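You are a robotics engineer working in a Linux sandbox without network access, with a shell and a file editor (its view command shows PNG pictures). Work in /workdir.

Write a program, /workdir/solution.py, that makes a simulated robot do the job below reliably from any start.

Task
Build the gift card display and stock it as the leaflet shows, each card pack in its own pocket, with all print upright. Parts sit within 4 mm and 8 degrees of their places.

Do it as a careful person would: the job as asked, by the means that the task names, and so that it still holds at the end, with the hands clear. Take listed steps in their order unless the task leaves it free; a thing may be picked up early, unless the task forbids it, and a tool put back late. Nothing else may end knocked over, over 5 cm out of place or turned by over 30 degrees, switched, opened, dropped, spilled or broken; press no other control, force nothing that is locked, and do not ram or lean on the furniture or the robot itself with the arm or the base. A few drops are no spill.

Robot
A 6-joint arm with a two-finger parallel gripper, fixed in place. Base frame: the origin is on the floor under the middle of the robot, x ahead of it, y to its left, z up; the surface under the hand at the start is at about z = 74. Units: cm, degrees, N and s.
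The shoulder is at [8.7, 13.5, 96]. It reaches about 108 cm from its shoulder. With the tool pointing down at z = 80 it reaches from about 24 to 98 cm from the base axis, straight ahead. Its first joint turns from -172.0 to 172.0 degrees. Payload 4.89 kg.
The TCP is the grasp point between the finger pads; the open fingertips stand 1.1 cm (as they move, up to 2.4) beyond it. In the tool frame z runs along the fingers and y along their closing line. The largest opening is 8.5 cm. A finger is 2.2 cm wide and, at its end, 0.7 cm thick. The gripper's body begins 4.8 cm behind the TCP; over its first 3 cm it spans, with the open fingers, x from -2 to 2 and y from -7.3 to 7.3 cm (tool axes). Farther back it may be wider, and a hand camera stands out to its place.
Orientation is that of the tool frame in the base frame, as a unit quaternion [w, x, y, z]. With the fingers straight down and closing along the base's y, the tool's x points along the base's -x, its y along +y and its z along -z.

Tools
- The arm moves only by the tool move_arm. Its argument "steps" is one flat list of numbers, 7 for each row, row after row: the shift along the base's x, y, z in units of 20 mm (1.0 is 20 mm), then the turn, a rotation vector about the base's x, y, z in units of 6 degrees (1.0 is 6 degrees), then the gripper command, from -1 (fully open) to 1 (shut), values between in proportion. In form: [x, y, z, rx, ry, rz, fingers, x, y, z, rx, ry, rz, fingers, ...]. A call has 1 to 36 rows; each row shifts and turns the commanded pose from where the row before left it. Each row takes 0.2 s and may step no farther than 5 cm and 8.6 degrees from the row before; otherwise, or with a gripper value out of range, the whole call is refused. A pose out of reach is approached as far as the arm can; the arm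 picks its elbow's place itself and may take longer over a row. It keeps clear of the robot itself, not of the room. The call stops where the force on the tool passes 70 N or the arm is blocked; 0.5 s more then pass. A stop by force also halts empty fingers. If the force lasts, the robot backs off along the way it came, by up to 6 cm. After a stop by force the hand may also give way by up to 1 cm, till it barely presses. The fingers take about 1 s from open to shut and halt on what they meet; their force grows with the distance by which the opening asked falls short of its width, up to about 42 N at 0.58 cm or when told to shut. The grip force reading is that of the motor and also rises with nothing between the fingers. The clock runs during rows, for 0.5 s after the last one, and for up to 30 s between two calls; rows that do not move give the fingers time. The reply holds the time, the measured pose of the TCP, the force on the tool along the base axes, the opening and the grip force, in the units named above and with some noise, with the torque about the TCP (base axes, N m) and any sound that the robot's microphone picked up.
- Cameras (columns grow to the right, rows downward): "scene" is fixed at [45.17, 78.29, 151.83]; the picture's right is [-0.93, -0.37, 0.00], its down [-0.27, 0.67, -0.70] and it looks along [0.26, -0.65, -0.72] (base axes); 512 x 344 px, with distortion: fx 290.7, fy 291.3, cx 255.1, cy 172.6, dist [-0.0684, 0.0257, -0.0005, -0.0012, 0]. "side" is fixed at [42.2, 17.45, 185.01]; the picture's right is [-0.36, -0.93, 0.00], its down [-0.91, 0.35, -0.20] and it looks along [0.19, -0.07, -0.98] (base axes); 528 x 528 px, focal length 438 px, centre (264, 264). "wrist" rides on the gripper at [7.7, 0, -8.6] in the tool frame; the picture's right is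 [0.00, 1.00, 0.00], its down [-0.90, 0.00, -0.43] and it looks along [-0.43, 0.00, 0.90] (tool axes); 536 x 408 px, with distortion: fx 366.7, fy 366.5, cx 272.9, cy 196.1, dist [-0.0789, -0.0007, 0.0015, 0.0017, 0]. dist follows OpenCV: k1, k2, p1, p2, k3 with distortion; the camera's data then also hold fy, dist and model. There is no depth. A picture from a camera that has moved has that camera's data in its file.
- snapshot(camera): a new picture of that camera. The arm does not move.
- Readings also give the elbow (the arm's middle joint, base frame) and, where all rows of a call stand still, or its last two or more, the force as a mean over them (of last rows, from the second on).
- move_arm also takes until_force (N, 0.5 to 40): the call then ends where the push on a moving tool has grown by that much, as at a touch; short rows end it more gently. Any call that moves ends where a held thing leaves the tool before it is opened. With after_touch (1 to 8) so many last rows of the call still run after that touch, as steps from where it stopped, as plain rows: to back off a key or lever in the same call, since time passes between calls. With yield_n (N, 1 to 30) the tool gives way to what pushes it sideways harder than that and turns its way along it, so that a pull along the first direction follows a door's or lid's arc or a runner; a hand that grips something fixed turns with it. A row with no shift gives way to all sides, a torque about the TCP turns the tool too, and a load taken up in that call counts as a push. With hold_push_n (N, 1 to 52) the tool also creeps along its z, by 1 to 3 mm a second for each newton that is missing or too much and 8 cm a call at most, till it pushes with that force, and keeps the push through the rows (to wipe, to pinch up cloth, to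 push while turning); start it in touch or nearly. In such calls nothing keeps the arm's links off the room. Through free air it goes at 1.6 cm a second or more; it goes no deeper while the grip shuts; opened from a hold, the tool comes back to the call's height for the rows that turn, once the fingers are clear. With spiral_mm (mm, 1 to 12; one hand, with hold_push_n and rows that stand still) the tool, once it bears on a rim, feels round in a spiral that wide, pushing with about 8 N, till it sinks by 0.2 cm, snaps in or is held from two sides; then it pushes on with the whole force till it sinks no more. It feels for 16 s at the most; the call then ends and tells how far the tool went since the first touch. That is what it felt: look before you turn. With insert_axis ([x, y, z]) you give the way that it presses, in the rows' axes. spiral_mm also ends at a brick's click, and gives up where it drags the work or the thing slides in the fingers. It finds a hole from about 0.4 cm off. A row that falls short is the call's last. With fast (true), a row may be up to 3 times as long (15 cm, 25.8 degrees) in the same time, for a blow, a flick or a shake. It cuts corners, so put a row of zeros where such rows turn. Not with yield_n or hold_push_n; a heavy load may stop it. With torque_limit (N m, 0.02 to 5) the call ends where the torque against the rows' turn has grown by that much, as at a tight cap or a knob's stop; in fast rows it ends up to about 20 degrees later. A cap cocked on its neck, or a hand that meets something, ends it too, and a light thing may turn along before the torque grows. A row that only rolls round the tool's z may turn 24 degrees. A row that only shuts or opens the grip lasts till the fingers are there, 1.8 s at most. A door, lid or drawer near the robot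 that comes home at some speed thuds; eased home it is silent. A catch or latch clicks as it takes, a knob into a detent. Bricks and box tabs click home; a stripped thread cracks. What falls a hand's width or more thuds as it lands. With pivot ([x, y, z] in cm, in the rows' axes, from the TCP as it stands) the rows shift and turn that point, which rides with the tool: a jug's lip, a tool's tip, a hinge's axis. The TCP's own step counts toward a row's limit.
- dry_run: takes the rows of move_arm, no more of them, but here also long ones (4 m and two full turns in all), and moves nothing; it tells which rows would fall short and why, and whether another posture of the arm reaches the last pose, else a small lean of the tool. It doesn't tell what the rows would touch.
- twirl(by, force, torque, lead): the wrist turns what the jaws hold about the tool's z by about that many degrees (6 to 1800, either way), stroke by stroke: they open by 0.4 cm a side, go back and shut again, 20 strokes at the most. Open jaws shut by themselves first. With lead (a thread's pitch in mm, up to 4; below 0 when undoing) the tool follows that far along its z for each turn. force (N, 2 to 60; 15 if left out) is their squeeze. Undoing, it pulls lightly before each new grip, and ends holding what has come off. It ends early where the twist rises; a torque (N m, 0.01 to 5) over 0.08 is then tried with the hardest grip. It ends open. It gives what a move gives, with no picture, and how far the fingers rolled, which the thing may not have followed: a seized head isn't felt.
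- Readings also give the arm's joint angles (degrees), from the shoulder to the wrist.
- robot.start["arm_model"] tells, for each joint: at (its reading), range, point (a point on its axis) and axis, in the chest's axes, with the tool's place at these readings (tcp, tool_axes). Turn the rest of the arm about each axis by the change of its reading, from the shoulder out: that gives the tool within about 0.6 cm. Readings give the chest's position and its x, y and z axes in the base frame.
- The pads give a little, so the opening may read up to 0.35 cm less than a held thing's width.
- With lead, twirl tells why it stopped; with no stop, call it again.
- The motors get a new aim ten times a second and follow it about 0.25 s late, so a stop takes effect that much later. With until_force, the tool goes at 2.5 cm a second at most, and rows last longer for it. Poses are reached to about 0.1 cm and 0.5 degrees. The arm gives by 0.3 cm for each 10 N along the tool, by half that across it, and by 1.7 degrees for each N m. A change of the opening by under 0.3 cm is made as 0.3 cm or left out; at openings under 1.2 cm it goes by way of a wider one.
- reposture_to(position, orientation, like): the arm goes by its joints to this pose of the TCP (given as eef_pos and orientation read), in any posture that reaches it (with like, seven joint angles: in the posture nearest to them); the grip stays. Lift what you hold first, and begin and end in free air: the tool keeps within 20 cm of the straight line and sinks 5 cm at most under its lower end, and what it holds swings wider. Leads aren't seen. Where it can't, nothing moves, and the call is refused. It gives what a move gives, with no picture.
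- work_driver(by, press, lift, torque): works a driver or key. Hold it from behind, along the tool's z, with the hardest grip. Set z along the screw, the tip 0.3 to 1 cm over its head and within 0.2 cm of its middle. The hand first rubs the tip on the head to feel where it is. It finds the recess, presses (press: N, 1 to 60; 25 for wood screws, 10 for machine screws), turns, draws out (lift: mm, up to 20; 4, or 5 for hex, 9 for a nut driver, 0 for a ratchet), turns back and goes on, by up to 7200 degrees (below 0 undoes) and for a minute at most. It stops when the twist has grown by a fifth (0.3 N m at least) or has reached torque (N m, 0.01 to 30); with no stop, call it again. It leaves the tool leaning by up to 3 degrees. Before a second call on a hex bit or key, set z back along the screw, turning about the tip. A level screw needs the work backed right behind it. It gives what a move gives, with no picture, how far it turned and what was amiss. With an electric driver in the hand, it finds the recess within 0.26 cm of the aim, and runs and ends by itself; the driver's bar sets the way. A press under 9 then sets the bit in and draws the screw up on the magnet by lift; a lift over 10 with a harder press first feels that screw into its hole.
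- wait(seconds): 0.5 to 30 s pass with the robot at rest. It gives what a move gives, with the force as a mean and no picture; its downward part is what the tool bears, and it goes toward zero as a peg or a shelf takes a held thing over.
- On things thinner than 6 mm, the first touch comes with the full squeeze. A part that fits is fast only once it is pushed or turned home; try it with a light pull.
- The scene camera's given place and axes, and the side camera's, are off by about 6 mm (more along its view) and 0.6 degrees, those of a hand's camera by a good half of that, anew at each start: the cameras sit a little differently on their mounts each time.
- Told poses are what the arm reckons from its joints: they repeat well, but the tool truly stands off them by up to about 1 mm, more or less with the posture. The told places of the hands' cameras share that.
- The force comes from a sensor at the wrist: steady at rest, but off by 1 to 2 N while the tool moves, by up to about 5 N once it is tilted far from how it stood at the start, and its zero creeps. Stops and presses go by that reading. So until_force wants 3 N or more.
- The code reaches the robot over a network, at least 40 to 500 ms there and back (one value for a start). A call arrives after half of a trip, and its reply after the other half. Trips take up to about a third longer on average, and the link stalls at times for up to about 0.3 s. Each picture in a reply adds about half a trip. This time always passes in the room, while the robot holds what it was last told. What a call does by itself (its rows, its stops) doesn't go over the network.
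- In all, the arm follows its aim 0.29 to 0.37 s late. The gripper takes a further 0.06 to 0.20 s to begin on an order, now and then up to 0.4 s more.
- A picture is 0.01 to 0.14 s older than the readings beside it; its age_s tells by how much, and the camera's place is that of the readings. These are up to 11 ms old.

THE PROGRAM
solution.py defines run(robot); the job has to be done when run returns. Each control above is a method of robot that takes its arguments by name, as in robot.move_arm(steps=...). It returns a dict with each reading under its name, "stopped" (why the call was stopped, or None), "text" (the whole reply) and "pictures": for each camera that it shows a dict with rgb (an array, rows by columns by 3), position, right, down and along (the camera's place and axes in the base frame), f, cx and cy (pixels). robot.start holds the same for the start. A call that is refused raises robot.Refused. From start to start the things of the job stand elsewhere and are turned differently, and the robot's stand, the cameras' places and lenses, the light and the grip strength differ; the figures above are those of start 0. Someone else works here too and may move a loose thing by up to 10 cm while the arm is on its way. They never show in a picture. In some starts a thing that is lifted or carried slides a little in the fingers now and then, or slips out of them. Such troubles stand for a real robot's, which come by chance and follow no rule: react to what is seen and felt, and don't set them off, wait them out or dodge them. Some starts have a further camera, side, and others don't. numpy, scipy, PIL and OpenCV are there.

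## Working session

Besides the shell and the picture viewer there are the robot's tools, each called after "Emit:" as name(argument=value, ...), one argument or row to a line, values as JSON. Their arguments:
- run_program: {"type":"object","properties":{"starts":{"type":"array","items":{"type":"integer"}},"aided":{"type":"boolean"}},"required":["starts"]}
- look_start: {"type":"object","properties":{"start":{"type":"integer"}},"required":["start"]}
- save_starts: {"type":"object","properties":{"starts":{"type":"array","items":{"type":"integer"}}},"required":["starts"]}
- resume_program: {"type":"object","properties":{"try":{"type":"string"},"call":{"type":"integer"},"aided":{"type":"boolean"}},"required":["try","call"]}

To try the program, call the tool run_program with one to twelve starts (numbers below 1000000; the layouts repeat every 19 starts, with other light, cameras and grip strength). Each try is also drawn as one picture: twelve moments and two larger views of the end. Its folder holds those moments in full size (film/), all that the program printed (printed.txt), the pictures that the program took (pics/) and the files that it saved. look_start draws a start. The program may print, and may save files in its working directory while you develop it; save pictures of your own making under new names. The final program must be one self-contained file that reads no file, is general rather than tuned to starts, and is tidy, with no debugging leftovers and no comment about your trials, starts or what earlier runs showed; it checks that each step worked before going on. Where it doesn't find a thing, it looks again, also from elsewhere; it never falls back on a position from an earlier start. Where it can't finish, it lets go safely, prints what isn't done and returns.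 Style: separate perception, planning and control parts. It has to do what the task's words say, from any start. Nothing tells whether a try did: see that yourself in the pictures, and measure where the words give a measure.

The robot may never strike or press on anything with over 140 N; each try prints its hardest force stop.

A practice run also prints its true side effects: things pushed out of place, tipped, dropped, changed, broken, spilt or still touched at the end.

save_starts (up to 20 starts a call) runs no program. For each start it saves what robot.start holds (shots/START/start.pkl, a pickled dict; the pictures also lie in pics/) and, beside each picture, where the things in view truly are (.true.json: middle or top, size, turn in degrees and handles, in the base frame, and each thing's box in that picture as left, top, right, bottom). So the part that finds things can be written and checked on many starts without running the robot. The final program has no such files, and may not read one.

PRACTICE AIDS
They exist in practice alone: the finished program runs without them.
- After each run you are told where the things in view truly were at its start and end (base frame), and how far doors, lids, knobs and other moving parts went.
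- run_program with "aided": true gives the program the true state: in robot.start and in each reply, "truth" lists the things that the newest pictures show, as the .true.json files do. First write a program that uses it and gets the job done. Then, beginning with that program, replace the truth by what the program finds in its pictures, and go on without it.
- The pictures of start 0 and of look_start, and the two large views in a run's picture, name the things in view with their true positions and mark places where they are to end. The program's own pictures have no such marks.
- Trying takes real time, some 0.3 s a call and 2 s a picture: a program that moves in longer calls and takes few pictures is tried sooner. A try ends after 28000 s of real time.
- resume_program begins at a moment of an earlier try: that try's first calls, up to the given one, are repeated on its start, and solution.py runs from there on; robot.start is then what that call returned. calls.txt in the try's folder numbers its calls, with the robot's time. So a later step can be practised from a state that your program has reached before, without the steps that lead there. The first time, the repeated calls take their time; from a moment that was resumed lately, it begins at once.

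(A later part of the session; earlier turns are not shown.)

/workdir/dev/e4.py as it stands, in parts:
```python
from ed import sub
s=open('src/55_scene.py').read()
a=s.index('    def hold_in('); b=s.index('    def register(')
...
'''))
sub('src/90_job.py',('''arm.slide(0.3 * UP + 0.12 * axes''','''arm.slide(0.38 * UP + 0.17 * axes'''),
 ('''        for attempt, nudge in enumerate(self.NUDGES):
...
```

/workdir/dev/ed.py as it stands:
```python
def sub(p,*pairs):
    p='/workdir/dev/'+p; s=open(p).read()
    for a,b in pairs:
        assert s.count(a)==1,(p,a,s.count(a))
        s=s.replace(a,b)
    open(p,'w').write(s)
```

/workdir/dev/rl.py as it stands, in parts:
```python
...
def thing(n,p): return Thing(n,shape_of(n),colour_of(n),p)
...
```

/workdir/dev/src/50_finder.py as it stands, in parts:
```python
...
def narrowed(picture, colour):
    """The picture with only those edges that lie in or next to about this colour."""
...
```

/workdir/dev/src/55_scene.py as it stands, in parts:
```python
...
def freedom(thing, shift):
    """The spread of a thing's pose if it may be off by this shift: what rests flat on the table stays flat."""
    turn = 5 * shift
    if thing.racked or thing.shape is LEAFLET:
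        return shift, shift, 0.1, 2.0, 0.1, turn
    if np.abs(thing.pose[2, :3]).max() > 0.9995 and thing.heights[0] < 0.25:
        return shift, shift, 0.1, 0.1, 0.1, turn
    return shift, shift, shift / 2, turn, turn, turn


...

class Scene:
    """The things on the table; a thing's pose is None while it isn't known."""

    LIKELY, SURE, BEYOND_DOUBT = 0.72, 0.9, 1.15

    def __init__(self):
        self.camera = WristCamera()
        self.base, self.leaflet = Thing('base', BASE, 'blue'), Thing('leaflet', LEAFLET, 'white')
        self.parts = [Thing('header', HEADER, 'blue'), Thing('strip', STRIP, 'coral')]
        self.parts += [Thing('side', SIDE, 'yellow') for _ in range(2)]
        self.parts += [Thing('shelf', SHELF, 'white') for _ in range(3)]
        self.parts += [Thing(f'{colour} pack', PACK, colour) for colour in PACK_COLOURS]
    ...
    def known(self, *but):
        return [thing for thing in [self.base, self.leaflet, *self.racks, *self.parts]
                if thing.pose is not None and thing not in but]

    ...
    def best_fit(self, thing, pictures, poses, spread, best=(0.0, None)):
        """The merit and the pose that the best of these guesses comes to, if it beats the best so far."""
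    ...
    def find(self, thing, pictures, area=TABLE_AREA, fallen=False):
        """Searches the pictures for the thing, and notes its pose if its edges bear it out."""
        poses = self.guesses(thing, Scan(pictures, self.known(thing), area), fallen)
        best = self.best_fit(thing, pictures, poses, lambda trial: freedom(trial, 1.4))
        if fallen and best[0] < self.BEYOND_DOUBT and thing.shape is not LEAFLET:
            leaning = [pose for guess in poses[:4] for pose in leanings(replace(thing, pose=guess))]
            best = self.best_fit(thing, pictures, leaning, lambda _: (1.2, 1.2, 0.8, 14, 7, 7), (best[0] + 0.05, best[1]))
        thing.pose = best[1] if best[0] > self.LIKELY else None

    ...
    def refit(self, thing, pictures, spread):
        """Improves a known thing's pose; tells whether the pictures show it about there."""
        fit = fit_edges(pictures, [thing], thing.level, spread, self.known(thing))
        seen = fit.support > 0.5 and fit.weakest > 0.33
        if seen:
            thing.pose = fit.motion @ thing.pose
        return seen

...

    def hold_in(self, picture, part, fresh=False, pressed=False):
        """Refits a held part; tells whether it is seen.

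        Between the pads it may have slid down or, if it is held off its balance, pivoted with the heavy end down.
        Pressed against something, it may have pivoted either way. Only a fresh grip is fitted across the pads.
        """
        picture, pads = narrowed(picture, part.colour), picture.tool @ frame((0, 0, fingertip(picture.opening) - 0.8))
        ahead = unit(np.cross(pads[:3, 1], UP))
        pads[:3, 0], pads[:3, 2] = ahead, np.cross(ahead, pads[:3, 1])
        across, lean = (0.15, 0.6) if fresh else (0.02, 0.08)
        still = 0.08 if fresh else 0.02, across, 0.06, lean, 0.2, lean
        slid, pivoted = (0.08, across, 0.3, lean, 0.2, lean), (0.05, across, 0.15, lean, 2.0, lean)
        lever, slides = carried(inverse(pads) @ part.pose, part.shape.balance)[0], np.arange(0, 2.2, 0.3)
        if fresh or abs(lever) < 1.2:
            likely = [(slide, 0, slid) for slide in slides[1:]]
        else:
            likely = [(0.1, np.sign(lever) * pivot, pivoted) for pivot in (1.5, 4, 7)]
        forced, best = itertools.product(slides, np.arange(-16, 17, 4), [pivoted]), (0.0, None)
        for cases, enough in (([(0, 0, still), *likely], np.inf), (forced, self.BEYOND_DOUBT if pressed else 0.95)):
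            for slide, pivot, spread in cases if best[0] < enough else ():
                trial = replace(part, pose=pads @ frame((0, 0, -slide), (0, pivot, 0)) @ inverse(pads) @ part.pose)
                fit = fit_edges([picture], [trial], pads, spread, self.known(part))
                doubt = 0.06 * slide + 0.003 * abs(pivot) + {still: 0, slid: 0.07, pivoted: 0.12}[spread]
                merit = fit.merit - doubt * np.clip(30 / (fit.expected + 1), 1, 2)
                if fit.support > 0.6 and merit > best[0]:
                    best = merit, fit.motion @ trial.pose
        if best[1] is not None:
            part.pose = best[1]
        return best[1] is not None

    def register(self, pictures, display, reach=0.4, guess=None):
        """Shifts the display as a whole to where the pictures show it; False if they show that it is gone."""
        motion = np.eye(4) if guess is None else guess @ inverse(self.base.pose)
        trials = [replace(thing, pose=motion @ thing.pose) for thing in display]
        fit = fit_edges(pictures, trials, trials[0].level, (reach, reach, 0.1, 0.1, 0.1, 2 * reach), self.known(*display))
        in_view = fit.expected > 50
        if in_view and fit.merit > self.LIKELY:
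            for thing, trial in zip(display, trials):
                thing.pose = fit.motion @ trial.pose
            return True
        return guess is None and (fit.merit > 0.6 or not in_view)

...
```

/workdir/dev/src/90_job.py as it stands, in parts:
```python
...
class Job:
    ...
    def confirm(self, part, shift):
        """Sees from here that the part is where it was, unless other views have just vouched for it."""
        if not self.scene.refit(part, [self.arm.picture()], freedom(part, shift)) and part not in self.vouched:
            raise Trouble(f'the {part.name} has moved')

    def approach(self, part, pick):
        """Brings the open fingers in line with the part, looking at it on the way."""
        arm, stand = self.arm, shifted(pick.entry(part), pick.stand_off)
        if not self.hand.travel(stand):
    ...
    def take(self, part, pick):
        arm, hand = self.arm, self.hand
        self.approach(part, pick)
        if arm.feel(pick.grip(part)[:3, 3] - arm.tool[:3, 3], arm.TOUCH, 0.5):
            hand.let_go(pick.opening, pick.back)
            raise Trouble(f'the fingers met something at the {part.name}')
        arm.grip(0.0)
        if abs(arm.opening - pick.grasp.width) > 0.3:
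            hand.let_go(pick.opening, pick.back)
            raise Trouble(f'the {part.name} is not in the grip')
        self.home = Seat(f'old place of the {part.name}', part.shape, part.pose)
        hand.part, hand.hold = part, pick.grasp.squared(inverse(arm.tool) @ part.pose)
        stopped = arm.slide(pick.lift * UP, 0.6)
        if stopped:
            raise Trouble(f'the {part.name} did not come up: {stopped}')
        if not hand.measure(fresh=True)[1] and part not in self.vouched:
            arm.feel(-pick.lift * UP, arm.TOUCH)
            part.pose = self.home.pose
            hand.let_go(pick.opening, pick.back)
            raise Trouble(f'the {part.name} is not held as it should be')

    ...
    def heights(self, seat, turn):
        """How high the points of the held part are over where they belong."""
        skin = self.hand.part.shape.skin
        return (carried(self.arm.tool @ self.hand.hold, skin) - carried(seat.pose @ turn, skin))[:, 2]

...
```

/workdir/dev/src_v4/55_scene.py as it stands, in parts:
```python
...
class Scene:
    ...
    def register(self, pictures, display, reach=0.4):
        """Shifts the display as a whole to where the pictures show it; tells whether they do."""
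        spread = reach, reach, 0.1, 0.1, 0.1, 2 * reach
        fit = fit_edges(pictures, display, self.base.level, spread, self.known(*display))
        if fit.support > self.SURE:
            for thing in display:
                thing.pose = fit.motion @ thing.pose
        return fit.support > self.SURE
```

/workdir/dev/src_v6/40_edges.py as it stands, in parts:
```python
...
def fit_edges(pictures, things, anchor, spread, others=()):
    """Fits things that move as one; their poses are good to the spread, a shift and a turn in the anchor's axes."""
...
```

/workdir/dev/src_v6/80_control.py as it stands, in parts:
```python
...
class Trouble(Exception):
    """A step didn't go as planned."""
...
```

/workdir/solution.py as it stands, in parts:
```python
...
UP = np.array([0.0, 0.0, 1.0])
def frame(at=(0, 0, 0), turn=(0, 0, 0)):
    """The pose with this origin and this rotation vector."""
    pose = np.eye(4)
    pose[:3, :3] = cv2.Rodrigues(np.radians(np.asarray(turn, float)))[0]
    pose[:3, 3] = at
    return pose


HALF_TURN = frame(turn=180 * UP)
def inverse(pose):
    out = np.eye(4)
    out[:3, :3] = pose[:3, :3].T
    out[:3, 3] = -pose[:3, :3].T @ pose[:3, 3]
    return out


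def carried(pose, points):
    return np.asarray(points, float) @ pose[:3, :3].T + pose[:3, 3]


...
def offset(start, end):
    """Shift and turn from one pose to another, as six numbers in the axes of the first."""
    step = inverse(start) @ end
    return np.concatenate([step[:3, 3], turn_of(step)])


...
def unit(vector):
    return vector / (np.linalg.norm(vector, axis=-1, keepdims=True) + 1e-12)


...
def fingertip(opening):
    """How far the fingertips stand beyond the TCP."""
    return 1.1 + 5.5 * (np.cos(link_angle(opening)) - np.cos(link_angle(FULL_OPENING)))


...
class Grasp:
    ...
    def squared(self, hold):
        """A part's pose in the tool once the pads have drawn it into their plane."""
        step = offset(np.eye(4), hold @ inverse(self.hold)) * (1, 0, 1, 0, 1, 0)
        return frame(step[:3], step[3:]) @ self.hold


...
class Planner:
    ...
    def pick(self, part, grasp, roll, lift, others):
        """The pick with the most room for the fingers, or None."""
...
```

```bash
cd /workdir/dev && cat src/70_planner.py src/80_control.py
```

```text
# ======================================================================================
# Planning: seats, grasps and transfers
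# ======================================================================================

@dataclass(eq=False)
class Seat:
    """A place for a part: its pose in the base's frame, or in the robot's if it isn't in the display."""
    name: str
    shape: Shape
    local: np.ndarray
    base: Thing = None
    supports: list = field(default_factory=list)
    colour: str = None
    part: Thing = None
    detour: float = 0.0

    def takes(self, part):
        return part.shape is self.shape and self.colour in (None, part.colour)

    @property
    def ready(self):
        return not self.part and all(support.part for support in self.supports)

    @property
    def turns(self):
        """The ways round in which a part may sit here."""
        return [np.eye(4), HALF_TURN] if self.base and self.shape in (SHELF, PACK) else [np.eye(4)]

    @property
    def pose(self):
        """Where the seat is, going by how the parts that carry it truly stand."""
        nominal, drifts = self.base.pose @ self.local if self.base else self.local, []
        for support in self.supports:
            if support.part:
                ideal = self.base.pose @ support.local
                touch = np.clip(carried(inverse(ideal), nominal[:3, 3]), support.shape.low, support.shape.high)
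                drifts.append(carried(support.part.pose, touch) - carried(ideal, touch))
        return shifted(nominal, np.mean(drifts, axis=0) * (1, 1, 0)) if drifts else nominal

    def turn_of(self, part):
        """The way round in which the part stands here; None if it isn't well in its place."""
        for turn in self.turns if self.takes(part) and part.pose is not None else ():
            centre = frame(self.shape.middle)
            miss = offset(self.pose @ centre, part.pose @ turn @ centre)
            if np.linalg.norm(miss[:3]) < 0.35 and np.linalg.norm(miss[3:]) < 5:
                return turn
        return None


def assembly_order(base, plan):
    """The seats in the leaflet's order."""
    names = {-1: 'left', 1: 'right'}
    sides = [Seat(f'{names[way]} side', SIDE, frame((way * SIDE_X, SIDE_Y, SLOT_FLOOR), 90 * UP), base)
             for way in names]
    shelves = [Seat(f'shelf {row + 1}', SHELF, frame((0, SIDE_Y + x, SLOT_FLOOR + floor - SHELF_LIP)), base, sides)
               for row, (x, floor) in enumerate(NOTCHES)]
    packs = [Seat(f'{plan[row, way]} pack', PACK, shelves[row].local @ frame((way * POCKET_X, 0, POCKET_FLOOR)),
                  base, [shelves[row]], plan[row, way]) for row in (2, 1, 0) for way in names]
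    header = Seat('header', HEADER, frame((0, SIDE_Y + FORK_X, SLOT_FLOOR + FORK_FLOOR - HEADER_TAB)), base, sides)
    return [*sides, *shelves, *packs, header, Seat('strip', STRIP, frame((0, STRIP_Y, SLOT_FLOOR)), base)]


@dataclass(eq=False)
class Grasp:
    """The frame of the fingertips in a part's own frame, and the width that they close on."""
    tips: np.ndarray
    width: float
    cost: float

    def tool(self, pose, roll=0.0):
        """The tool's pose on a part at this pose; a roll leans it out of the plane of the pads."""
        return pose @ self.tips @ frame((0, 0, -0.5), (roll, 0, 0)) @ frame((0, 0, 0.5 - fingertip(self.width)))

    @property
    def hold(self):
        return inverse(self.tool(np.eye(4)))

    def squared(self, hold):
        """A part's pose in the tool once the pads have drawn it into their plane."""
        step = offset(np.eye(4), hold @ inverse(self.hold)) * (1, 0, 1, 0, 1, 0)
        return frame(step[:3], step[3:]) @ self.hold


def face_grasps(shape):
    """Grasps on the two broad faces. The camera is on the side of the near end; pitch leans the hand that way."""
    half, top = shape.size[0] / 2, shape.size[2]
    if shape is SIDE:
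        spots = [(way, x, z, pitch, cost + (way > 0) * 0.5) for way in (-1, 1)
                 for pitch in (0, 15, 30, 45, 60, -15, -30)
                 for x, z, cost in ((1.65, 7.9, 0), (6.4, 11.9, 1.5), (-3.15, 5.2, 2))]
    elif shape is SHELF:
        spots = [(way, x, 1.2, pitch, abs(x) / 4) for way in (-1, 1) for x in (0, -3, 3, -6, 6)
                 for pitch in (0, 15, 30, -15, -30, -45)]
    elif shape is PACK:
        spots = [(way, way * x, top - 1.6, pitch, abs(x) / 2) for way in (-1, 1) for x in (0, 2.6, -2.6)
                 for pitch in (0, 15, 30, 45, 60, -15, -30, -45)]
    else:
        depth = 3.0 if shape is HEADER else 0.9
        ends = (6.5, 0), (6, 15), (5, 30), (4, 45), (3.5, 60), (3.2, 72), (7, -15), (7, -30), (9, -45), (3, 0)
        spots = [(way, way * (half - end), top - depth - max(pitch, 0) / 80, pitch, 3 * (end == 3))
                 for way in (-1, 1) for end, pitch in ends]
    return [Grasp(frame((x, 0, z), (0, way * pitch, 0)) @ frame(turn=(way > 0) * 180 * UP) @ POINTING_DOWN,
                  shape.size[1], cost) for way, x, z, pitch, cost in spots]


def edge_grasps(shape):
    """Grasps across a part that lies on either face, with the hand leaning to the end that is to come up."""
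    x_axis, y_axis, _ = np.eye(3)
    if shape is SIDE:
        spots = [((4.185, 0, 8.6), 7.13, UP, 0.0), ((6.585, 0, 11.6), 2.33, UP, 0.5)]
    else:
        low, high = SHELF_LIP * (shape is SHELF), shape.size[2]
        spots = [((way * share * shape.size[0], 0, (low + high) / 2), high - low, way * x_axis, 4 * abs(share))
                 for way in (-1, 1) for share in (0, 0.15, 0.3, -0.15)]
    thin, found = shape.size[1] < 1, []
    for (spot, width, end, cost), face, lean, way in itertools.product(spots, (-1, 1), (45, 30, 18, 60, 0), (-1, 1)):
        sine, cosine = np.sin(np.radians(lean)), np.cos(np.radians(lean))
        along, closing = -(cosine * face * y_axis + sine * end), way * face * np.cross(y_axis, end)
        tips = frame(spot + face * y_axis * ((0.05 if thin else 0.25) + 1.1 * sine - shape.size[1] / 2))
        tips[:3, :3] = np.column_stack([np.cross(closing, along), closing, along])
        found.append(Grasp(tips, width, 2 + cost + 0.5 * (way < 0) + (lean / 10 if thin else abs(lean - 40) / 30)))
    return found


@lru_cache(maxsize=None)
def grasps(shape):
    found = face_grasps(shape)
    if shape in (PACK, SHELF, STRIP):
        over = frame((0, 0, SHELF_LIP * (shape is SHELF))) @ flips(shape)[2]
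        found += [replace(grasp, tips=over @ grasp.tips, cost=grasp.cost + 1) for grasp in found]
    return found if shape is HEADER else found + edge_grasps(shape)


@dataclass
class Pick:
    """How to take a part: the fingers come in with this opening, from this far back along the tool.

    Before that the hand stands off by a further shift to look.
    """
    grasp: Grasp
    roll: float
    opening: float
    back: float
    lift: float
    stand_off: np.ndarray = None

    def grip(self, part):
        return self.grasp.tool(part.pose, self.roll)

    def entry(self, part):
        return self.grip(part) @ frame((0, 0, -self.back))


@dataclass
class Drop:
    """How to set a part down: from the hover height to the release height, both over its place."""
    hover: float
    release: float
    opening: float
    back: float
    in_slot: bool


@dataclass
class Transfer:
    part: Thing
    pick: Pick
    seat: Seat
    turn: np.ndarray


class Planner:
    """Chooses grasps that are in reach and keep clear of things, where a part is taken and where it goes."""

    ROOM, ARRIVAL, MOST_TILT, HIGHEST_RELEASE, SPARE = 0.22, 2.2, 91, 1.65, 3.0

    def __init__(self, router):
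        self.router, self.kinematics = router, router.kinematics
        self.failures = Counter()

    def reaches(self, *tools):
        return self.kinematics.reaches(*tools, spare=self.SPARE)

    def way_out(self, tool, opening, part, others):
        """How far the open hand backs off to be clear of the part, and its least room on that way."""
        hand = hand_spheres(round(opening, 1))
        back = next((back for back in np.arange(1.0, 20, 0.5)
                     if clearance(placed(tool @ frame((0, 0, -back)), hand_spheres(0.0)), [part]) > 0.8), 20.0)
        tools = [tool @ frame((0, 0, -step)) for step in np.linspace(0, back, 5)]
        if clearance(np.vstack([placed(step, hand) for step in tools]), [part]) < 0.1:
            return back, -1.0
        return back, self.router.room(tools, hand, others)

    @staticmethod
    def hover_height(shape, pose, others):
        """The height over its place from which a part comes between the things round it."""
        return next((height + 0.1 for height in np.arange(7, 0.9, -0.1)
                     if clearance(skin_spheres(shape, shifted(pose, height * UP)), others) < 0.45), 1.0)

    def stand_off(self, entry, opening, things):
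        """The shift from the entry to a pose with room for the open hand and a free way in; None if there is none."""
        inward = unit((self.kinematics.origin - entry[:3, 3]) * (1, 1, 0))
        for pull, back, rise in itertools.product((0, 2, 5), (4, 7, 10, 14), (0, 3, 6)):
            shift = pull * inward - back * entry[:3, 2] + rise * UP
            stand = shifted(entry, shift)
            if (self.reaches(stand) and self.router.room([stand], hand_spheres(FULL_OPENING), things) > 1.5
                    and self.router.room_along(stand, entry, hand_spheres(round(opening, 1)), things) > self.ROOM):
                return shift
        return None

    def pick(self, part, grasp, roll, lift, others):
        """The pick with the most room for the fingers, or None."""
        grip, options = grasp.tool(part.pose, roll), []
        if not self.reaches(grip, shifted(grip, lift * UP)):
            return None
        for slack in (2.0, 1.4, 0.9):
            opening = min(FULL_OPENING, grasp.width + slack + abs(roll) / 25)
            back, room = self.way_out(grip, opening, part, others)
            options.append((min(room, slack / 2), Pick(grasp, roll, opening, back, lift)))
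        room, pick = max(options, key=lambda option: option[0])
        if room > self.ROOM:
            pick.stand_off = self.stand_off(pick.entry(part), pick.opening, [part, *others])
        return None if pick.stand_off is None else pick

    def drop(self, part, hold, width, pose, others, spare=0.0):
        """The deepest release of a part, held at this pose in the tool, that the hand has room for; or None."""
        tool = pose @ inverse(hold)
        if not self.kinematics.reaches(tool, spare=spare):
            return None
        hover = self.hover_height(part.shape, pose, others)
        if not self.kinematics.reaches(shifted(tool, (hover + self.ARRIVAL + 0.8) * UP), spare=spare):
            return None
        in_slot = [(release, 0.7, self.ROOM - 0.07 * release) for release in np.arange(0, self.HIGHEST_RELEASE, 0.1)]
        for release, slack, need in in_slot if hover > 2 else ((0, 1.6, 0.8), (0, 0.7, self.ROOM)):
            opening = float(np.clip(width + slack, 1.3, FULL_OPENING))
            there = replace(part, pose=shifted(pose, release * UP))
            back, room = self.way_out(shifted(tool, release * UP), opening, there, others)
            if room > need:
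                return Drop(hover, release, opening, back, hover > 2)
        return None

    def strain(self, tool):
        """What it costs to tilt the tool and to wind the wrist that far."""
        tilt = angle_between(tool[:3, 2], -UP)
        if tilt > self.MOST_TILT:
            return np.inf
        return tilt / 30 + max(0.0, tilt - 62) / 8 + abs(self.kinematics.attitude(tool)[3]) / 400

    def ending(self, part, grasp, seats, others):
        """The cheapest of the seats for a part in this grasp, as (cost, seat, turn)."""
        goals = [(seat.detour + self.strain(grasp.tool(seat.pose @ turn)), seat, turn)
                 for seat in seats for turn in seat.turns]
        best = np.inf, None, None
        for cost, seat, turn in sorted(goals, key=lambda goal: goal[0]):
            drop = cost < best[0] and self.drop(part, grasp.hold, grasp.width, seat.pose @ turn, others, self.SPARE)
            if drop and cost + drop.release < best[0]:
                best = cost + drop.release, seat, turn
        return best

    def transfer(self, part, seats, others):
        """The best way to take the part and put it in one of the seats; None if there is none."""
        lift = self.hover_height(part.shape, part.pose, others)
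        rolls = (0, 2, -2, 4, -4, 6, -6) if lift > 1.5 else (0, 6, -6, 11, -11, 16, -16, 22, -22)
        strains = [(grasp.cost + self.strain(grasp.tool(part.pose)) + 2 * self.failures[part, grasp], grasp)
                   for grasp in grasps(part.shape)]
        choices = [(cost + abs(roll) * 2 / rolls[1], grasp, roll) for cost, grasp in strains for roll in rolls]
        endings, best = {}, (np.inf, None)
        for cost, grasp, roll in sorted(choices, key=lambda choice: choice[0]):
            if cost >= best[0]:
                break
            if grasp not in endings:
                endings[grasp] = self.ending(part, grasp, seats, others)
            extra, seat, turn = endings[grasp]
            pick = cost + extra < best[0] and self.pick(part, grasp, roll, lift + 0.3, others)
            if pick:
                best = cost + extra, Transfer(part, pick, seat, turn)
        return best[1]

    def free_spots(self, near, others):
        """A few roomy spots on the table, at a handy distance from the robot."""
        spots = grid(np.arange(36, 81, 3), np.arange(-48, 49, 3), [TABLE_HEIGHT])
        spots = spots[np.abs(np.linalg.norm((spots - self.kinematics.origin)[:, :2], axis=1) - 60) < 13]
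        rooms = np.array([clearance(np.array([[*spot + 2 * UP, 0]]), others, 22.0) for spot in spots])
        merits, chosen = rooms - 0.08 * np.linalg.norm(spots - near, axis=1), []
        for _ in range(3):
            chosen.append(spots[merits.argmax()])
            merits[np.linalg.norm(spots - chosen[-1], axis=1) < 8] = -np.inf
        return chosen

    def stopovers(self, part, seat, others):
        """Places where a part can be put for a new grasp: upright if it can be, else on its end, else flat."""
        upright, on_end = part.pose[2, 2] > 0.9, abs(part.pose[2, 0]) > 0.9
        ends = [] if upright or on_end else [(0, 90, 0), (0, -90, 0)]
        if part.shape in RACKS:
            return [Seat('slot of the strip', STRIP, seat.local @ turn @ STRIP.rest(tilt), seat.base)
                    for turn in (np.eye(4), HALF_TURN) for tilt in ends if part.shape is STRIP]
        tilts = [(0, 0, 0), *ends, (90, 0, 0), (-90, 0, 0)][:1 if upright else None]
        return [Seat('free spot', part.shape, frame(spot, yaw * UP) @ part.shape.rest(tilt),
                     detour=rank + 20 * bool(tilt[1]) + 40 * bool(tilt[0]))
                for rank, spot in enumerate(self.free_spots(part.middle, others))
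                for yaw in range(0, 360, 45) for tilt in tilts]

    def plan(self, seat, loose, things):
        """The next transfer toward filling the seat, or None.

        A part goes there directly, else to a stopover; failing that, a part that hems it in is moved away.
        """
        parts = sorted(filter(seat.takes, loose), key=lambda part: np.linalg.norm(part.middle - self.kinematics.origin))
        gaps = {other: clearance(skin_spheres(other.shape, other.pose), parts, 9.0) for other in loose
                if other not in parts and other.shape not in RACKS}
        neighbours = sorted((other for other in gaps if gaps[other] < 9.0), key=gaps.get)
        for direct, part in [*itertools.product((True, False), parts), *itertools.product([False], neighbours)]:
            others = [thing for thing in things if thing is not part]
            transfer = self.transfer(part, [seat] if direct else self.stopovers(part, seat, others), others)
            if transfer:
                return transfer
        return None


# ======================================================================================
# Control: the arm
# ======================================================================================

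class Trouble(Exception):
    """A step didn't go as planned."""


class Arm:
    """Moves the tool through poses, works the fingers and takes pictures."""

    MOST_ROWS, TOUCH = 36, 8

    def __init__(self, robot, kinematics, camera):
        self.robot, self.kinematics, self.camera = robot, kinematics, camera
        self.reading, self.asked = robot.start, FULL_OPENING

    @property
    def tool(self):
        w, x, y, z = self.reading['orientation']
        return frame(self.reading['eef_pos'], Rotation.from_quat([x, y, z, w]).as_rotvec(degrees=True))

    @property
    def opening(self):
        return float(self.reading['width'])

    @property
    def load(self):
        """The force on the tool (N) and the torque about the TCP (N cm), as two rows."""
        return np.array([self.reading['ft_force'], self.reading['ft_torque']], float) * [[1], [100]]

    def run(self, poses, **options):
        """Goes through the poses, a row for each; returns why it stopped, if it did."""
        fingers = float(np.clip(1 - 2 * self.asked / FULL_OPENING, -1, 1))
        for first in range(0, len(poses), self.MOST_ROWS):
            aim, rows = self.tool, []
            for pose in poses[first:first + self.MOST_ROWS]:
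                shift, turn = pose[:3, 3] - aim[:3, 3], turn_of(pose @ inverse(aim))
                excess = max(1.0, np.linalg.norm(shift) / 4.9, np.linalg.norm(turn) / 8.5)
                rows += [*(shift / excess / 2), *(turn / excess / 6), fingers]
                aim = frame(aim[:3, 3] + shift / excess, turn_of(frame(turn=turn / excess) @ aim))
            try:
                self.reading = self.robot.move_arm(steps=[float(value) for value in rows], **options)
            except self.robot.Refused as refusal:
                return f'refused: {refusal}'
            miss = offset(aim, self.tool)
            if self.reading['stopped'] or np.linalg.norm(miss[:3]) > 1.0 or np.linalg.norm(miss[3:]) > 3:
                return self.reading['stopped'] or 'fell short'
        return None

    def eased(self, start, end, shift, turn):
        """Poses from start to end that speed up and slow down gently."""
        span = self.kinematics.span(start, end, shift, turn)
        if span < 0.005:
            return []
        count = int(np.ceil(span + 2)) if span > 0.5 else 2
        speeds = np.minimum(np.minimum(np.arange(count), np.arange(count)[::-1]) + 1, 3.0)
        return self.kinematics.between(start, end, np.cumsum(speeds) / speeds.sum())

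    def follow(self, waypoints, shift=4.0, turn=8.0):
        """Goes straight from waypoint to waypoint; returns why it stopped, if it did."""
        poses, start = [], self.tool
        for waypoint in waypoints:
            leg = self.eased(start, waypoint, shift, turn)
            if poses and len(poses) + len(leg) >= self.MOST_ROWS:
                stopped, poses = self.run(poses), []
                if stopped:
                    return stopped
            poses, start = poses + leg, waypoint
        return self.run(poses + [start])

    def slide(self, shift, step=1.0):
        """Shifts the tool without turning it; returns why it stopped, if it did."""
        return self.follow([shifted(self.tool, shift)], step)

    def feel(self, shift, force, step=0.3):
        """Shifts the tool slowly, or till it touches; returns why it stopped, if it did."""
        count = int(np.linalg.norm(shift) / step) + 1
        return self.run([shifted(self.tool, shift * (i + 1) / count) for i in range(count)], until_force=force)

    def creep(self, goal):
        """Goes straight to the goal, or till the tool touches; returns why it stopped, if it did."""
        return self.run(self.eased(self.tool, goal, 0.5, 2.0) + [goal], until_force=self.TOUCH)

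    def align(self, hold, goal):
        """Brings a frame that rides with the tool to the goal, first its turn and then its place, or till it touches."""
        for attempt in range(5):
            now = self.tool @ hold
            miss = goal[:3, 3] - now[:3, 3]
            if attempt < 3 and np.abs(turn_of(goal @ inverse(now))).max() > 0.33:
                stopped = self.creep(goal @ inverse(hold))
            elif np.linalg.norm(miss[:2]) > 0.05 or abs(miss[2]) > 0.15:
                stopped = self.feel(miss, self.TOUCH, 0.5)
            else:
                break
            if stopped:
                return stopped
        return None

    def grip(self, opening):
        self.asked = opening
        return self.run([self.tool] * 2)

    def picture(self):
        picture = Picture(self.robot.snapshot(camera='wrist')['pictures']['wrist'], self.camera, self.opening)
        self.camera.note_mount(inverse(self.tool) @ picture.told)
        return picture
```

```bash
cd /workdir/dev && cat src/40_edges.py
```

```text
# ======================================================================================
# Perception: pictures, and fitting shapes to their edges
# ======================================================================================

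@dataclass(eq=False)
class Thing:
    name: str
    shape: Shape
    colour: str
    pose: np.ndarray = None
    last_seen: np.ndarray = None

    def forget(self):
        if self.pose is not None:
            self.pose, self.last_seen = None, self.pose

    @property
    def middle(self):
        return carried(self.pose, self.shape.middle)

    @property
    def level(self):
        """An upright frame in the thing's middle, turned as its length lies, or its height if it is on end."""
        return frame(self.middle, heading_of(self.pose[:3, 0 if abs(self.pose[2, 0]) < 0.9 else 2]) * UP)

    @property
    def heights(self):
        """How high over the table its lowest and its highest point are."""
        levels = carried(self.pose, self.shape.skin)[:, 2] - TABLE_HEIGHT
        return levels.min(), levels.max()

    @property
    def racked(self):
        return self.shape in RACKS and self.pose[2, 2] > 0.99 and abs(self.pose[2, 3] - TABLE_HEIGHT - RACK_FLOOR) < 0.4


class WristCamera:
    """The camera's told place on the tool, and how it truly sits as against that."""

    def __init__(self):
        self.mount, self.sightings = CAMERA_MOUNT, 0
        self.error, self.calibrated = np.eye(4), False

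    def note_mount(self, mount):
        self.sightings += 1
        self.mount = nudged(self.mount, offset(self.mount, mount) / self.sightings)


class Picture:
    def __init__(self, data, camera, opening):
        self.camera, self.opening = camera, round(float(opening), 1)
        self.rgb = np.asarray(data['rgb'], np.uint8)
        self.height, self.width = self.rgb.shape[:2]
        axes = np.array([data['right'], data['down'], data['along']], float).T
        self.told = frame(data['position'], Rotation.from_matrix(axes).as_rotvec(degrees=True))
        self.focal = np.array([data['f'], data.get('fy', data['f'])])
        self.centre = np.array([data['cx'], data['cy']])
        self.distortion = data.get('dist', np.zeros(5))
        smooth = cv2.GaussianBlur(self.rgb.astype(np.float32), (0, 0), 0.6)
        self.slopes = [cv2.Scharr(smooth, cv2.CV_32F, *order).astype(np.int16) for order in ((1, 0), (0, 1))]
        self.grain = float(np.median(np.linalg.norm(self.slopes[0], axis=2))) + 10
        self.cache = {}

    @property
    def pose(self):
        return self.told @ self.camera.error

    @property
    def tool(self):
        return self.told @ inverse(self.camera.mount)

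    def project(self, points):
        """Pixels of points in the base frame; those out of the lens's field land far outside."""
        local = carried(inverse(self.pose), points)
        x, y = (local[..., i] / np.maximum(local[..., 2], 1e-3) for i in (0, 1))
        square = np.minimum(x * x + y * y, 1.6)
        k1, k2, p1, p2, k3 = self.distortion
        gain = 1 + square * (k1 + square * (k2 + square * k3))
        near = square < 1.6
        column = x * gain + near * (2 * p1 * x * y + p2 * (square + 2 * x * x))
        row = y * gain + near * (p1 * (square + 2 * y * y) + 2 * p2 * x * y)
        return np.clip(np.stack([column, row], -1) * self.focal + self.centre, -9999, 9999)

    def rays(self, pixels):
        """The points that lie 1 cm deep along the pixels' lines of sight."""
        lens = np.array([[self.focal[0], 0, self.centre[0]], [0, self.focal[1], self.centre[1]], [0, 0, 1]])
        flat = cv2.undistortPoints(pixels[:, None].astype(float), lens, np.array(self.distortion, float))[:, 0]
        return carried(self.pose, np.column_stack([flat, np.ones(len(flat))]))

    def free(self):
        """1 where the hand doesn't cover the picture."""
        key = ('free', self.camera.calibrated)
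        if key not in self.cache:
            mask = np.ones((self.height, self.width), np.uint8)
            spheres = hand_spheres(self.opening)
            centres = carried(self.tool, spheres[:, :3])
            depths = carried(inverse(self.pose), centres)[:, 2]
            slack = 0.17 if self.camera.calibrated else 0.5
            for pixel, depth, sphere in zip(self.project(centres), depths, spheres):
                if sphere[3] < 1 and depth > 4:
                    radius = self.focal[0] * (1.15 * sphere[3] + slack) / depth
                    cv2.circle(mask, tuple(int(v) for v in pixel), int(radius), 0, -1)
            self.cache[key] = mask
        return self.cache[key]

    def shows(self, pixels, border=4):
        inside = (pixels > border).all(-1) & (pixels < (self.width - border, self.height - border)).all(-1)
        return inside & (sampled(self.free(), pixels) > 0)


def sampled(image, pixels):
    """The image's values at an array of pixels, 0 outside."""
    pixels = np.asarray(pixels, np.float32)
    rows = pixels.reshape(len(pixels), int(np.prod(pixels.shape[1:-1])), 2)
    if not len(rows):
        return np.zeros(pixels.shape[:-1] + image.shape[2:], np.float32)
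    values = cv2.remap(image, rows, None, cv2.INTER_LINEAR)
    return values.reshape(pixels.shape[:-1] + image.shape[2:]).astype(np.float32)


def entries(eye, points, thing):
    """At what share of the way from the eye to each point the thing is met; inf if it is missed."""
    back = inverse(thing.pose)
    origin = carried(back, eye)
    rays = carried(back, points) - origin
    rays[np.abs(rays) < 1e-9] = 1e-9

    def met(low, high, ways):
        first, second = (low + 0.03 - origin) / ways, (high - 0.03 - origin) / ways
        entry, leave = np.minimum(first, second).max(1), np.maximum(first, second).min(1)
        return np.where((entry < leave) & (leave > 0), entry, np.inf)

    shares = met(thing.shape.low, thing.shape.high, rays)
    near = np.isfinite(shares)
    if near.any() and len(thing.shape.boxes) > 1:
        shares[near] = np.min([met(low, high, rays[near]) for low, high in thing.shape.boxes], axis=0)
    return shares


def hidden(eye, points, things):
    """Which of the points one of the things hides from the eye."""
    covered = np.zeros(len(points), bool)
    for thing in things:
        covered |= entries(eye, points, thing) < 1
    return covered


class EdgeSight:
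    """The edge points of a thing that one picture should show, and the contrast across each."""

    STEP = 0.5

    def __init__(self, picture, thing, others, reach, anchor):
        shape, pose = thing.shape, thing.pose
        points = carried(pose, shape.points)
        pixels = picture.project(points)
        tangents = picture.project(points + 0.02 * shape.directions @ pose[:3, :3].T) - pixels
        local = carried(inverse(picture.pose), points)
        scale = picture.focal[0] / np.maximum(local[:, 2], 1e-3)
        keep = picture.shows(pixels) & (np.linalg.norm(tangents, axis=1) > 0.02 * 0.15 * scale)
        keep[keep] = ~hidden(picture.pose[:3, 3], points[keep], [thing, *others])
        points, local, pixels, tangents = points[keep], local[keep], pixels[keep], unit(tangents[keep])
        normals = tangents @ np.array([[0, 1], [-1, 0]])
        pull = np.stack([((picture.project(points + 0.01 * axis) - pixels) * normals).sum(1) / 0.01
                         for axis in np.eye(3)], 1)
        in_anchor, in_camera = pull @ anchor[:3, :3], pull @ picture.pose[:3, :3]
        self.by_pose = np.hstack([in_anchor, np.radians(np.cross(carried(inverse(anchor), points), in_anchor))])
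        self.by_camera = -np.hstack([in_camera, np.radians(np.cross(local, in_camera))])
        self.pixels, self.normals, self.numbers = pixels, normals, shape.edge_numbers[keep]
        self.outer = self._outer(picture, thing, local[:, 2], pull, points)
        self.weights = self._weights(tangents)
        self.across = np.arange(-reach, reach + self.STEP / 2, self.STEP)
        self.contrast = self._contrast(picture, tangents)

    @staticmethod
    def _outer(picture, thing, depths, pull, points):
        """Which points lie on the outline, with the background on one side."""
        eye = picture.pose[:3, 3]
        aside = pull / (pull * pull).sum(1, keepdims=True)
        met = [hidden(eye, eye + 3 * (points + 1.5 * side * aside - eye), [thing]) for side in (-1, 1)]
        return met[0] != met[1]

    def _weights(self, tangents):
        """Points of one edge count as a few; inner edges that crowd another count little."""
        gaps = self.pixels[None] - self.pixels[:, None]
        beside = np.abs((gaps * self.normals[:, None]).sum(2)) < 3
        along = np.abs((gaps * tangents[:, None]).sum(2)) < 14
        rival = (np.abs(tangents @ tangents.T) > 0.95) & (self.numbers[None] != self.numbers[:, None])
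        crowded = (beside & along & rival).any(1) & ~self.outer
        counts = np.bincount(self.numbers, minlength=1)[self.numbers]
        return np.where(crowded, 0.03, 1.0) * np.minimum(1, 2.5 / np.sqrt(counts))

    def _contrast(self, picture, tangents):
        spots = self.pixels[:, None] + self.across[None, :, None] * self.normals[:, None]
        slope_x, slope_y = (sum(sampled(slope, spots + tap * tangents[:, None]) for tap in (-2, -1, 0, 1, 2)) / 5
                            for slope in picture.slopes)
        normal, tangent = (((slope_x * way[:, None, :1] + slope_y * way[:, None, 1:]) ** 2).sum(2)
                           for way in (self.normals, tangents))
        return np.sqrt(np.maximum(normal - tangent, 0)) * picture.shows(spots) / picture.grain

    def nearest_edges(self, reach):
        """For each point, the pixels to the picture's best edge nearby, and that edge's contrast."""
        before, at, after = self.contrast[:, :-2], self.contrast[:, 1:-1], self.contrast[:, 2:]
        places = self.across[1:-1]
        merit = np.where((at > before) & (at >= after), np.sqrt(at), 0) * np.exp(-(places / reach) ** 2)
        rows, best = np.arange(len(at)), merit.argmax(1)
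        before, at, after = before[rows, best], at[rows, best], after[rows, best]
        fraction = 0.5 * (before - after) / np.minimum(before - 2 * at + after, -1e-6)
        return places[best] + self.STEP * np.clip(fraction, -1, 1), np.where(merit[rows, best] > 0, at, 0)


@dataclass
class Fit:
    """How things must move to match the pictures, and the share of their edges that then agrees.

    The weakest share is that of the edges which pin the things down along one level axis.
    """
    motion: np.ndarray
    support: float = 0.0
    weakest: float = 0.0
    expected: float = 0.0

    @property
    def merit(self):
        return self.support + 0.5 * self.weakest


def search_edges(sights, spread):
    """The step within the spread that lays the most points on edges."""
    contrast = np.vstack([sight.contrast for sight in sights]).astype(np.float32)
    weights = np.concatenate([sight.weights for sight in sights])
    used = np.flatnonzero(weights > 0.1)
    used = used[::max(1, len(used) // 300)]
    if len(used) < 6:
        return np.zeros(6)
    strength = contrast[used] / (contrast[used] + 4)
    moves = (np.vstack([sight.by_pose for sight in sights])[used] / EdgeSight.STEP).astype(np.float32)
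    weights, width = weights[used] / weights[used].sum(), strength.shape[1]
    random = np.random.default_rng(0)
    trials = random.uniform(-1, 1, (3000, 6)) * random.uniform(0.3, 1, (3000, 1)) * spread
    trials[0] = 0
    for blur, kept, scatter in ((2.0, 30, 0.12), (1.2, 12, 0.05), (0.7, 5, 0.02), (0.4, 1, 0)):
        soft = cv2.GaussianBlur(cv2.dilate(strength, np.ones((1, 2 * round(blur) + 1))), (0, 1), 2 * blur)
        columns = np.clip(np.rint(trials.astype(np.float32) @ moves.T).astype(int) + width // 2, 0, width - 1)
        scores = soft[np.arange(len(used)), columns] @ weights - 0.015 * ((trials / spread) ** 2).sum(1)
        best = trials[np.argsort(-scores)[:kept]]
        around = np.repeat(best, 1200 // kept, 0)
        trials = np.vstack([best, around + scatter * spread * random.normal(size=around.shape)])
    return best[0]


def edge_equations(sights, reach):
    """Pixel misses of all edge points, how far each is to be trusted and how well it agrees, and their weights."""
    misses, contrast = (np.concatenate(parts) for parts in zip(*(s.nearest_edges(reach) for s in sights)))
    weights = np.concatenate([sight.weights for sight in sights])
    trust = weights * contrast ** 2 / (contrast ** 2 + 16) / (1 + (2.5 * misses / reach) ** 2) ** 2 / 0.5 ** 2
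    agreement = np.exp(-(misses / 1.2) ** 4) * contrast ** 4 / (contrast ** 4 + 2.5 ** 4)
    return misses, trust, agreement, weights


def fit_edges(pictures, things, anchor, spread, others=()):
    """Fits things that move as one; their poses are good to the spread, a shift and a turn in the anchor's axes."""
    spread, total = np.asarray(spread, float), np.zeros(6)

    def sights(reach):
        moved = nudged(anchor, total)
        trials = [replace(thing, pose=moved @ inverse(anchor) @ thing.pose) for thing in things]
        return [EdgeSight(picture, trial, [*others, *(other for other in trials if other is not trial)], reach, moved)
                for picture in pictures for trial in trials]

    glimpses = sights(1)
    counts = np.reshape([len(sight.pixels) for sight in glimpses], (len(pictures), -1)).sum(1)
    pictures = [picture for picture, count in zip(pictures, counts) if count > 5]
    if not pictures:
        return Fit(np.eye(4))
    moves = np.vstack([sight.by_pose for sight in glimpses]) * spread
    reach = int(np.clip(np.percentile(np.linalg.norm(moves, axis=1), 90), 3, 70)) + 3
    for share in (1, 0.3) if reach > 16 else (1,):
        total += search_edges(sights(int(share * reach)), share * spread)
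    for reach in (3.0, 2.0, 1.5, 1.5):
        current = sights(4)
        misses, trust, agreement, weights = edge_equations(current, reach)
        slopes = np.vstack([sight.by_pose for sight in current])
        knowledge = slopes.T @ (slopes * trust[:, None]) + np.diag(4 / spread ** 2)
        total += np.linalg.solve(knowledge, slopes.T @ (trust * misses) - 4 * total / spread ** 2)
    pinning = weights[:, None] * unit(slopes[:, :3])[:, :2] ** 2
    support, weakest = weights @ agreement / (weights.sum() + 2), (agreement @ pinning + 0.7) / (pinning.sum(0) + 1)
    return Fit(nudged(anchor, total) @ inverse(anchor), support, weakest.min(), weights.sum())


def calibrate(camera, pictures, base):
    """Finds how the camera sits and where the base stands from views all round it."""
    choices = []
    for pose in (base.pose, base.pose @ HALF_TURN):
        fits = [fit_edges([picture], [replace(base, pose=pose)], pose, (1.5, 1.5, 1.2, 1, 1, 4)) for picture in pictures]
        views = [(picture, fit.motion @ pose) for picture, fit in zip(pictures, fits) if fit.support > 0.45]
        choices.append((sum(fit.support * fit.expected for fit in fits), pose, views))
    _, base.pose, views = max(choices, key=lambda choice: choice[0])
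    if len(views) < 4:
        return False
    spread, total = np.array([0.5] * 6 + [1.0, 1.0, 0.3, 0.03, 0.03, 3.0]), np.zeros(12)
    for reach in (None, 3.0, 2.0, 1.5, 1.5):
        if reach is None:
            sights = [EdgeSight(picture, replace(base, pose=pose), [], 1, pose) for picture, pose in views]
            misses = np.concatenate([sight.by_pose @ offset(base.pose, pose) for sight, (_, pose) in zip(sights, views)])
            trust = np.concatenate([sight.weights for sight in sights])
        else:
            sights = [EdgeSight(picture, base, [], 4, base.pose) for picture, _ in views]
            misses, trust, agreement, weights = edge_equations(sights, reach)
        slopes = np.vstack([np.hstack([sight.by_camera, sight.by_pose]) for sight in sights])
        knowledge = slopes.T @ (slopes * trust[:, None]) + np.diag(1 / spread ** 2)
        step = np.linalg.solve(knowledge, slopes.T @ (trust * misses) - total / spread ** 2)
        total += step
        camera.error, base.pose = nudged(camera.error, step[:6]), nudged(base.pose, step[6:])
    camera.calibrated = np.average(agreement, weights=weights) > 0.5
    return camera.calibrated
```

```bash
cd /workdir/dev && rm -rf src_v7 && cp -r src src_v7 && cat ed.py && cat > e5.py <<'EOF'
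from ed import sub
s=open('src/55_scene.py').read()
a=s.index("    def hold_in(self"); b=s.index("    def register(self")
s=s[:a]+'''    def hold_in(self, picture, part, fresh=False, pressed=False):
        """Refits a held part; tells whether it is seen. Only a fresh grip is fitted across the pads."""
        picture, pads = narrowed(picture, part.colour), picture.tool @ frame((0, 0, fingertip(picture.opening) - 0.8))
        ahead = unit(np.cross(pads[:3, 1], UP))
        pads[:3, 0], pads[:3, 2] = ahead, np.cross(ahead, pads[:3, 1])
        across, lean = (0.15, 0.6) if fresh else (0.02, 0.08)
        lever, best = carried(inverse(pads) @ part.pose, part.shape.balance)[0], (0.0, None)
        for slide, pivot, (along, down, turn), doubt in slips(lever, fresh, pressed):
            if best[0] + doubt < self.FLAWLESS:
                trial = replace(part, pose=pads @ frame((0, 0, -slide), (0, pivot, 0)) @ inverse(pads) @ part.pose)
                fit = fit_edges([picture], [trial], pads, (along, across, down, lean, turn, lean), self.known(part))
                merit = fit.merit - doubt * np.clip(40 / (fit.expected + 1), 1, 2)
                if fit.support > 0.5 and merit > best[0]:
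                    best = merit, fit.motion @ trial.pose
        if best[1] is not None:
            part.pose = best[1]
        return best[1] is not None

'''+s[b:]
open('src/55_scene.py','w').write(s)
sub('src/55_scene.py',
('''class Scene:
''','''def slips(lever, fresh, pressed):
    """How a part may have moved between the pads: a slide, a pivot, the spread round them, and how unlikely that is.

    It may slide down or, if it is held off its balance, pivot with the heavy end down.
    Pressed against something, it may pivot either way.
    """
    cases = [(0, 0, (0.08, 0.06, 0.2), 0), (0, 0, (0.25, 0.25, 0.2), 0.07)] if fresh else [(0, 0, (0.02, 0.06, 0.2), 0)]
    if abs(lever) < 1.2:
        cases += [(slide, 0, (0.08, 0.3, 0.2), 0.07 + 0.06 * slide) for slide in np.arange(0.3, 2.2, 0.3)]
    else:
        cases += [(0.1, np.sign(lever) * pivot, (0.05, 0.15, 2.0), 0.12 + 0.003 * pivot) for pivot in (1.5, 4, 7)]
    doubt = 0.12 if pressed else 0.22
    return cases + [(0, pivot, (0.1, 0.2, 2.0), doubt + 0.003 * abs(pivot)) for pivot in range(-16, 17, 4)]


class Scene:
'''),
("LIKELY, SURE, BEYOND_DOUBT = 0.72, 0.9, 1.15","LIKELY, SURE, BEYOND_DOUBT, FLAWLESS = 0.72, 0.9, 1.15, 1.45"),
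("    if np.abs(thing.pose[2, :3]).max() > 0.9995 and thing.heights[0] < 0.25:\n","    if thing.flat:\n"),
('''            best = self.best_fit(thing, pictures, leaning, lambda _: (1.2, 1.2, 0.8, 14, 7, 7), (best[0] + 0.05, best[1]))
''','''            to_beat = best[0] + 0.05, best[1]
            best = self.best_fit(thing, pictures, leaning, lambda _: (1.2, 1.2, 0.8, 14, 7, 7), to_beat)
'''),
('''        fit = fit_edges(pictures, trials, trials[0].level, (reach, reach, 0.1, 0.1, 0.1, 2 * reach), self.known(*display))
''','''        spread = reach, reach, 0.1, 0.1, 0.1, 2 * reach
        fit = fit_edges(pictures, trials, trials[0].level, spread, self.known(*display))
'''))
sub('src/40_edges.py',
('''    @property
    def racked(self):
''','''    @property
    def flat(self):
        """Whether it rests on the table with one of its faces."""
        return np.abs(self.pose[2, :3]).max() > 0.9995 and self.heights[0] < 0.25

    @property
    def racked(self):
'''),
('''    choices = []
    for pose in (base.pose, base.pose @ HALF_TURN):
        fits = [fit_edges([picture], [replace(base, pose=pose)], pose, (1.5, 1.5, 1.2, 1, 1, 4)) for picture in pictures]
''','''    choices, loosely = [], (1.5, 1.5, 1.2, 1, 1, 4)
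    for pose in (base.pose, base.pose @ HALF_TURN):
        fits = [fit_edges([picture], [replace(base, pose=pose)], pose, loosely) for picture in pictures]
'''),
('''            misses = np.concatenate([sight.by_pose @ offset(base.pose, pose) for sight, (_, pose) in zip(sights, views)])
''','''            steps = [offset(base.pose, pose) for _, pose in views]
            misses = np.concatenate([sight.by_pose @ step for sight, step in zip(sights, steps)])
'''))
sub('src/80_control.py',
('''"""Brings a frame that rides with the tool to the goal, first its turn and then its place, or till it touches."""''',
 '''"""Brings a frame that rides with the tool to the goal, first in turn and then in place, or till it touches."""'''))
sub('src/90_job.py',
('''        """Sees from here that the part is where it was, unless other views have just vouched for it."""
        if not self.scene.refit(part, [self.arm.picture()], freedom(part, shift)) and part not in self.vouched:
''','''        """Sees from here that the part is where it was, unless other views have just vouched for it.

        One view can't place a part that lies aslant, so such a part keeps close to its known pose.
        """
        spread = freedom(part, shift if part.racked or part.flat else 0.2)
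        if not self.scene.refit(part, [self.arm.picture()], spread) and part not in self.vouched:
'''),
('''        if abs(arm.opening - pick.grasp.width) > 0.3:
''','''        if not -0.3 < arm.opening - pick.grasp.width < 0.3 + abs(pick.roll) / 40:
'''),
('''        hand.part, hand.hold = part, pick.grasp.squared(inverse(arm.tool) @ part.pose)
        stopped = arm.slide(pick.lift * UP, 0.6)
        if stopped:
            raise Trouble(f'the {part.name} did not come up: {stopped}')
''','''        hand.part, hand.hold = part, inverse(arm.tool) @ part.pose
        stopped = arm.slide(pick.lift * UP, 0.6)
        if stopped:
            raise Trouble(f'the {part.name} did not come up: {stopped}')
        if not pick.roll or arm.opening < pick.grasp.width + 0.1:
            hand.hold = pick.grasp.squared(hand.hold)
'''))
EOF
PYTHONPATH=. python e5.py && awk 'length>120 {print FILENAME": "FNR}' src/*.py; python build.py && python -m pyflakes ../solution.py; cat src/50_finder.py src/60_kinematics.py | wc -l
```

```text
def sub(p,*pairs):
    p='/workdir/dev/'+p; s=open(p).read()
    for a,b in pairs:
        assert s.count(a)==1,(p,a,s.count(a))
        s=s.replace(a,b)
    open(p,'w').write(s)
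2012 lines
320
python3.13: No module named pyflakes
```

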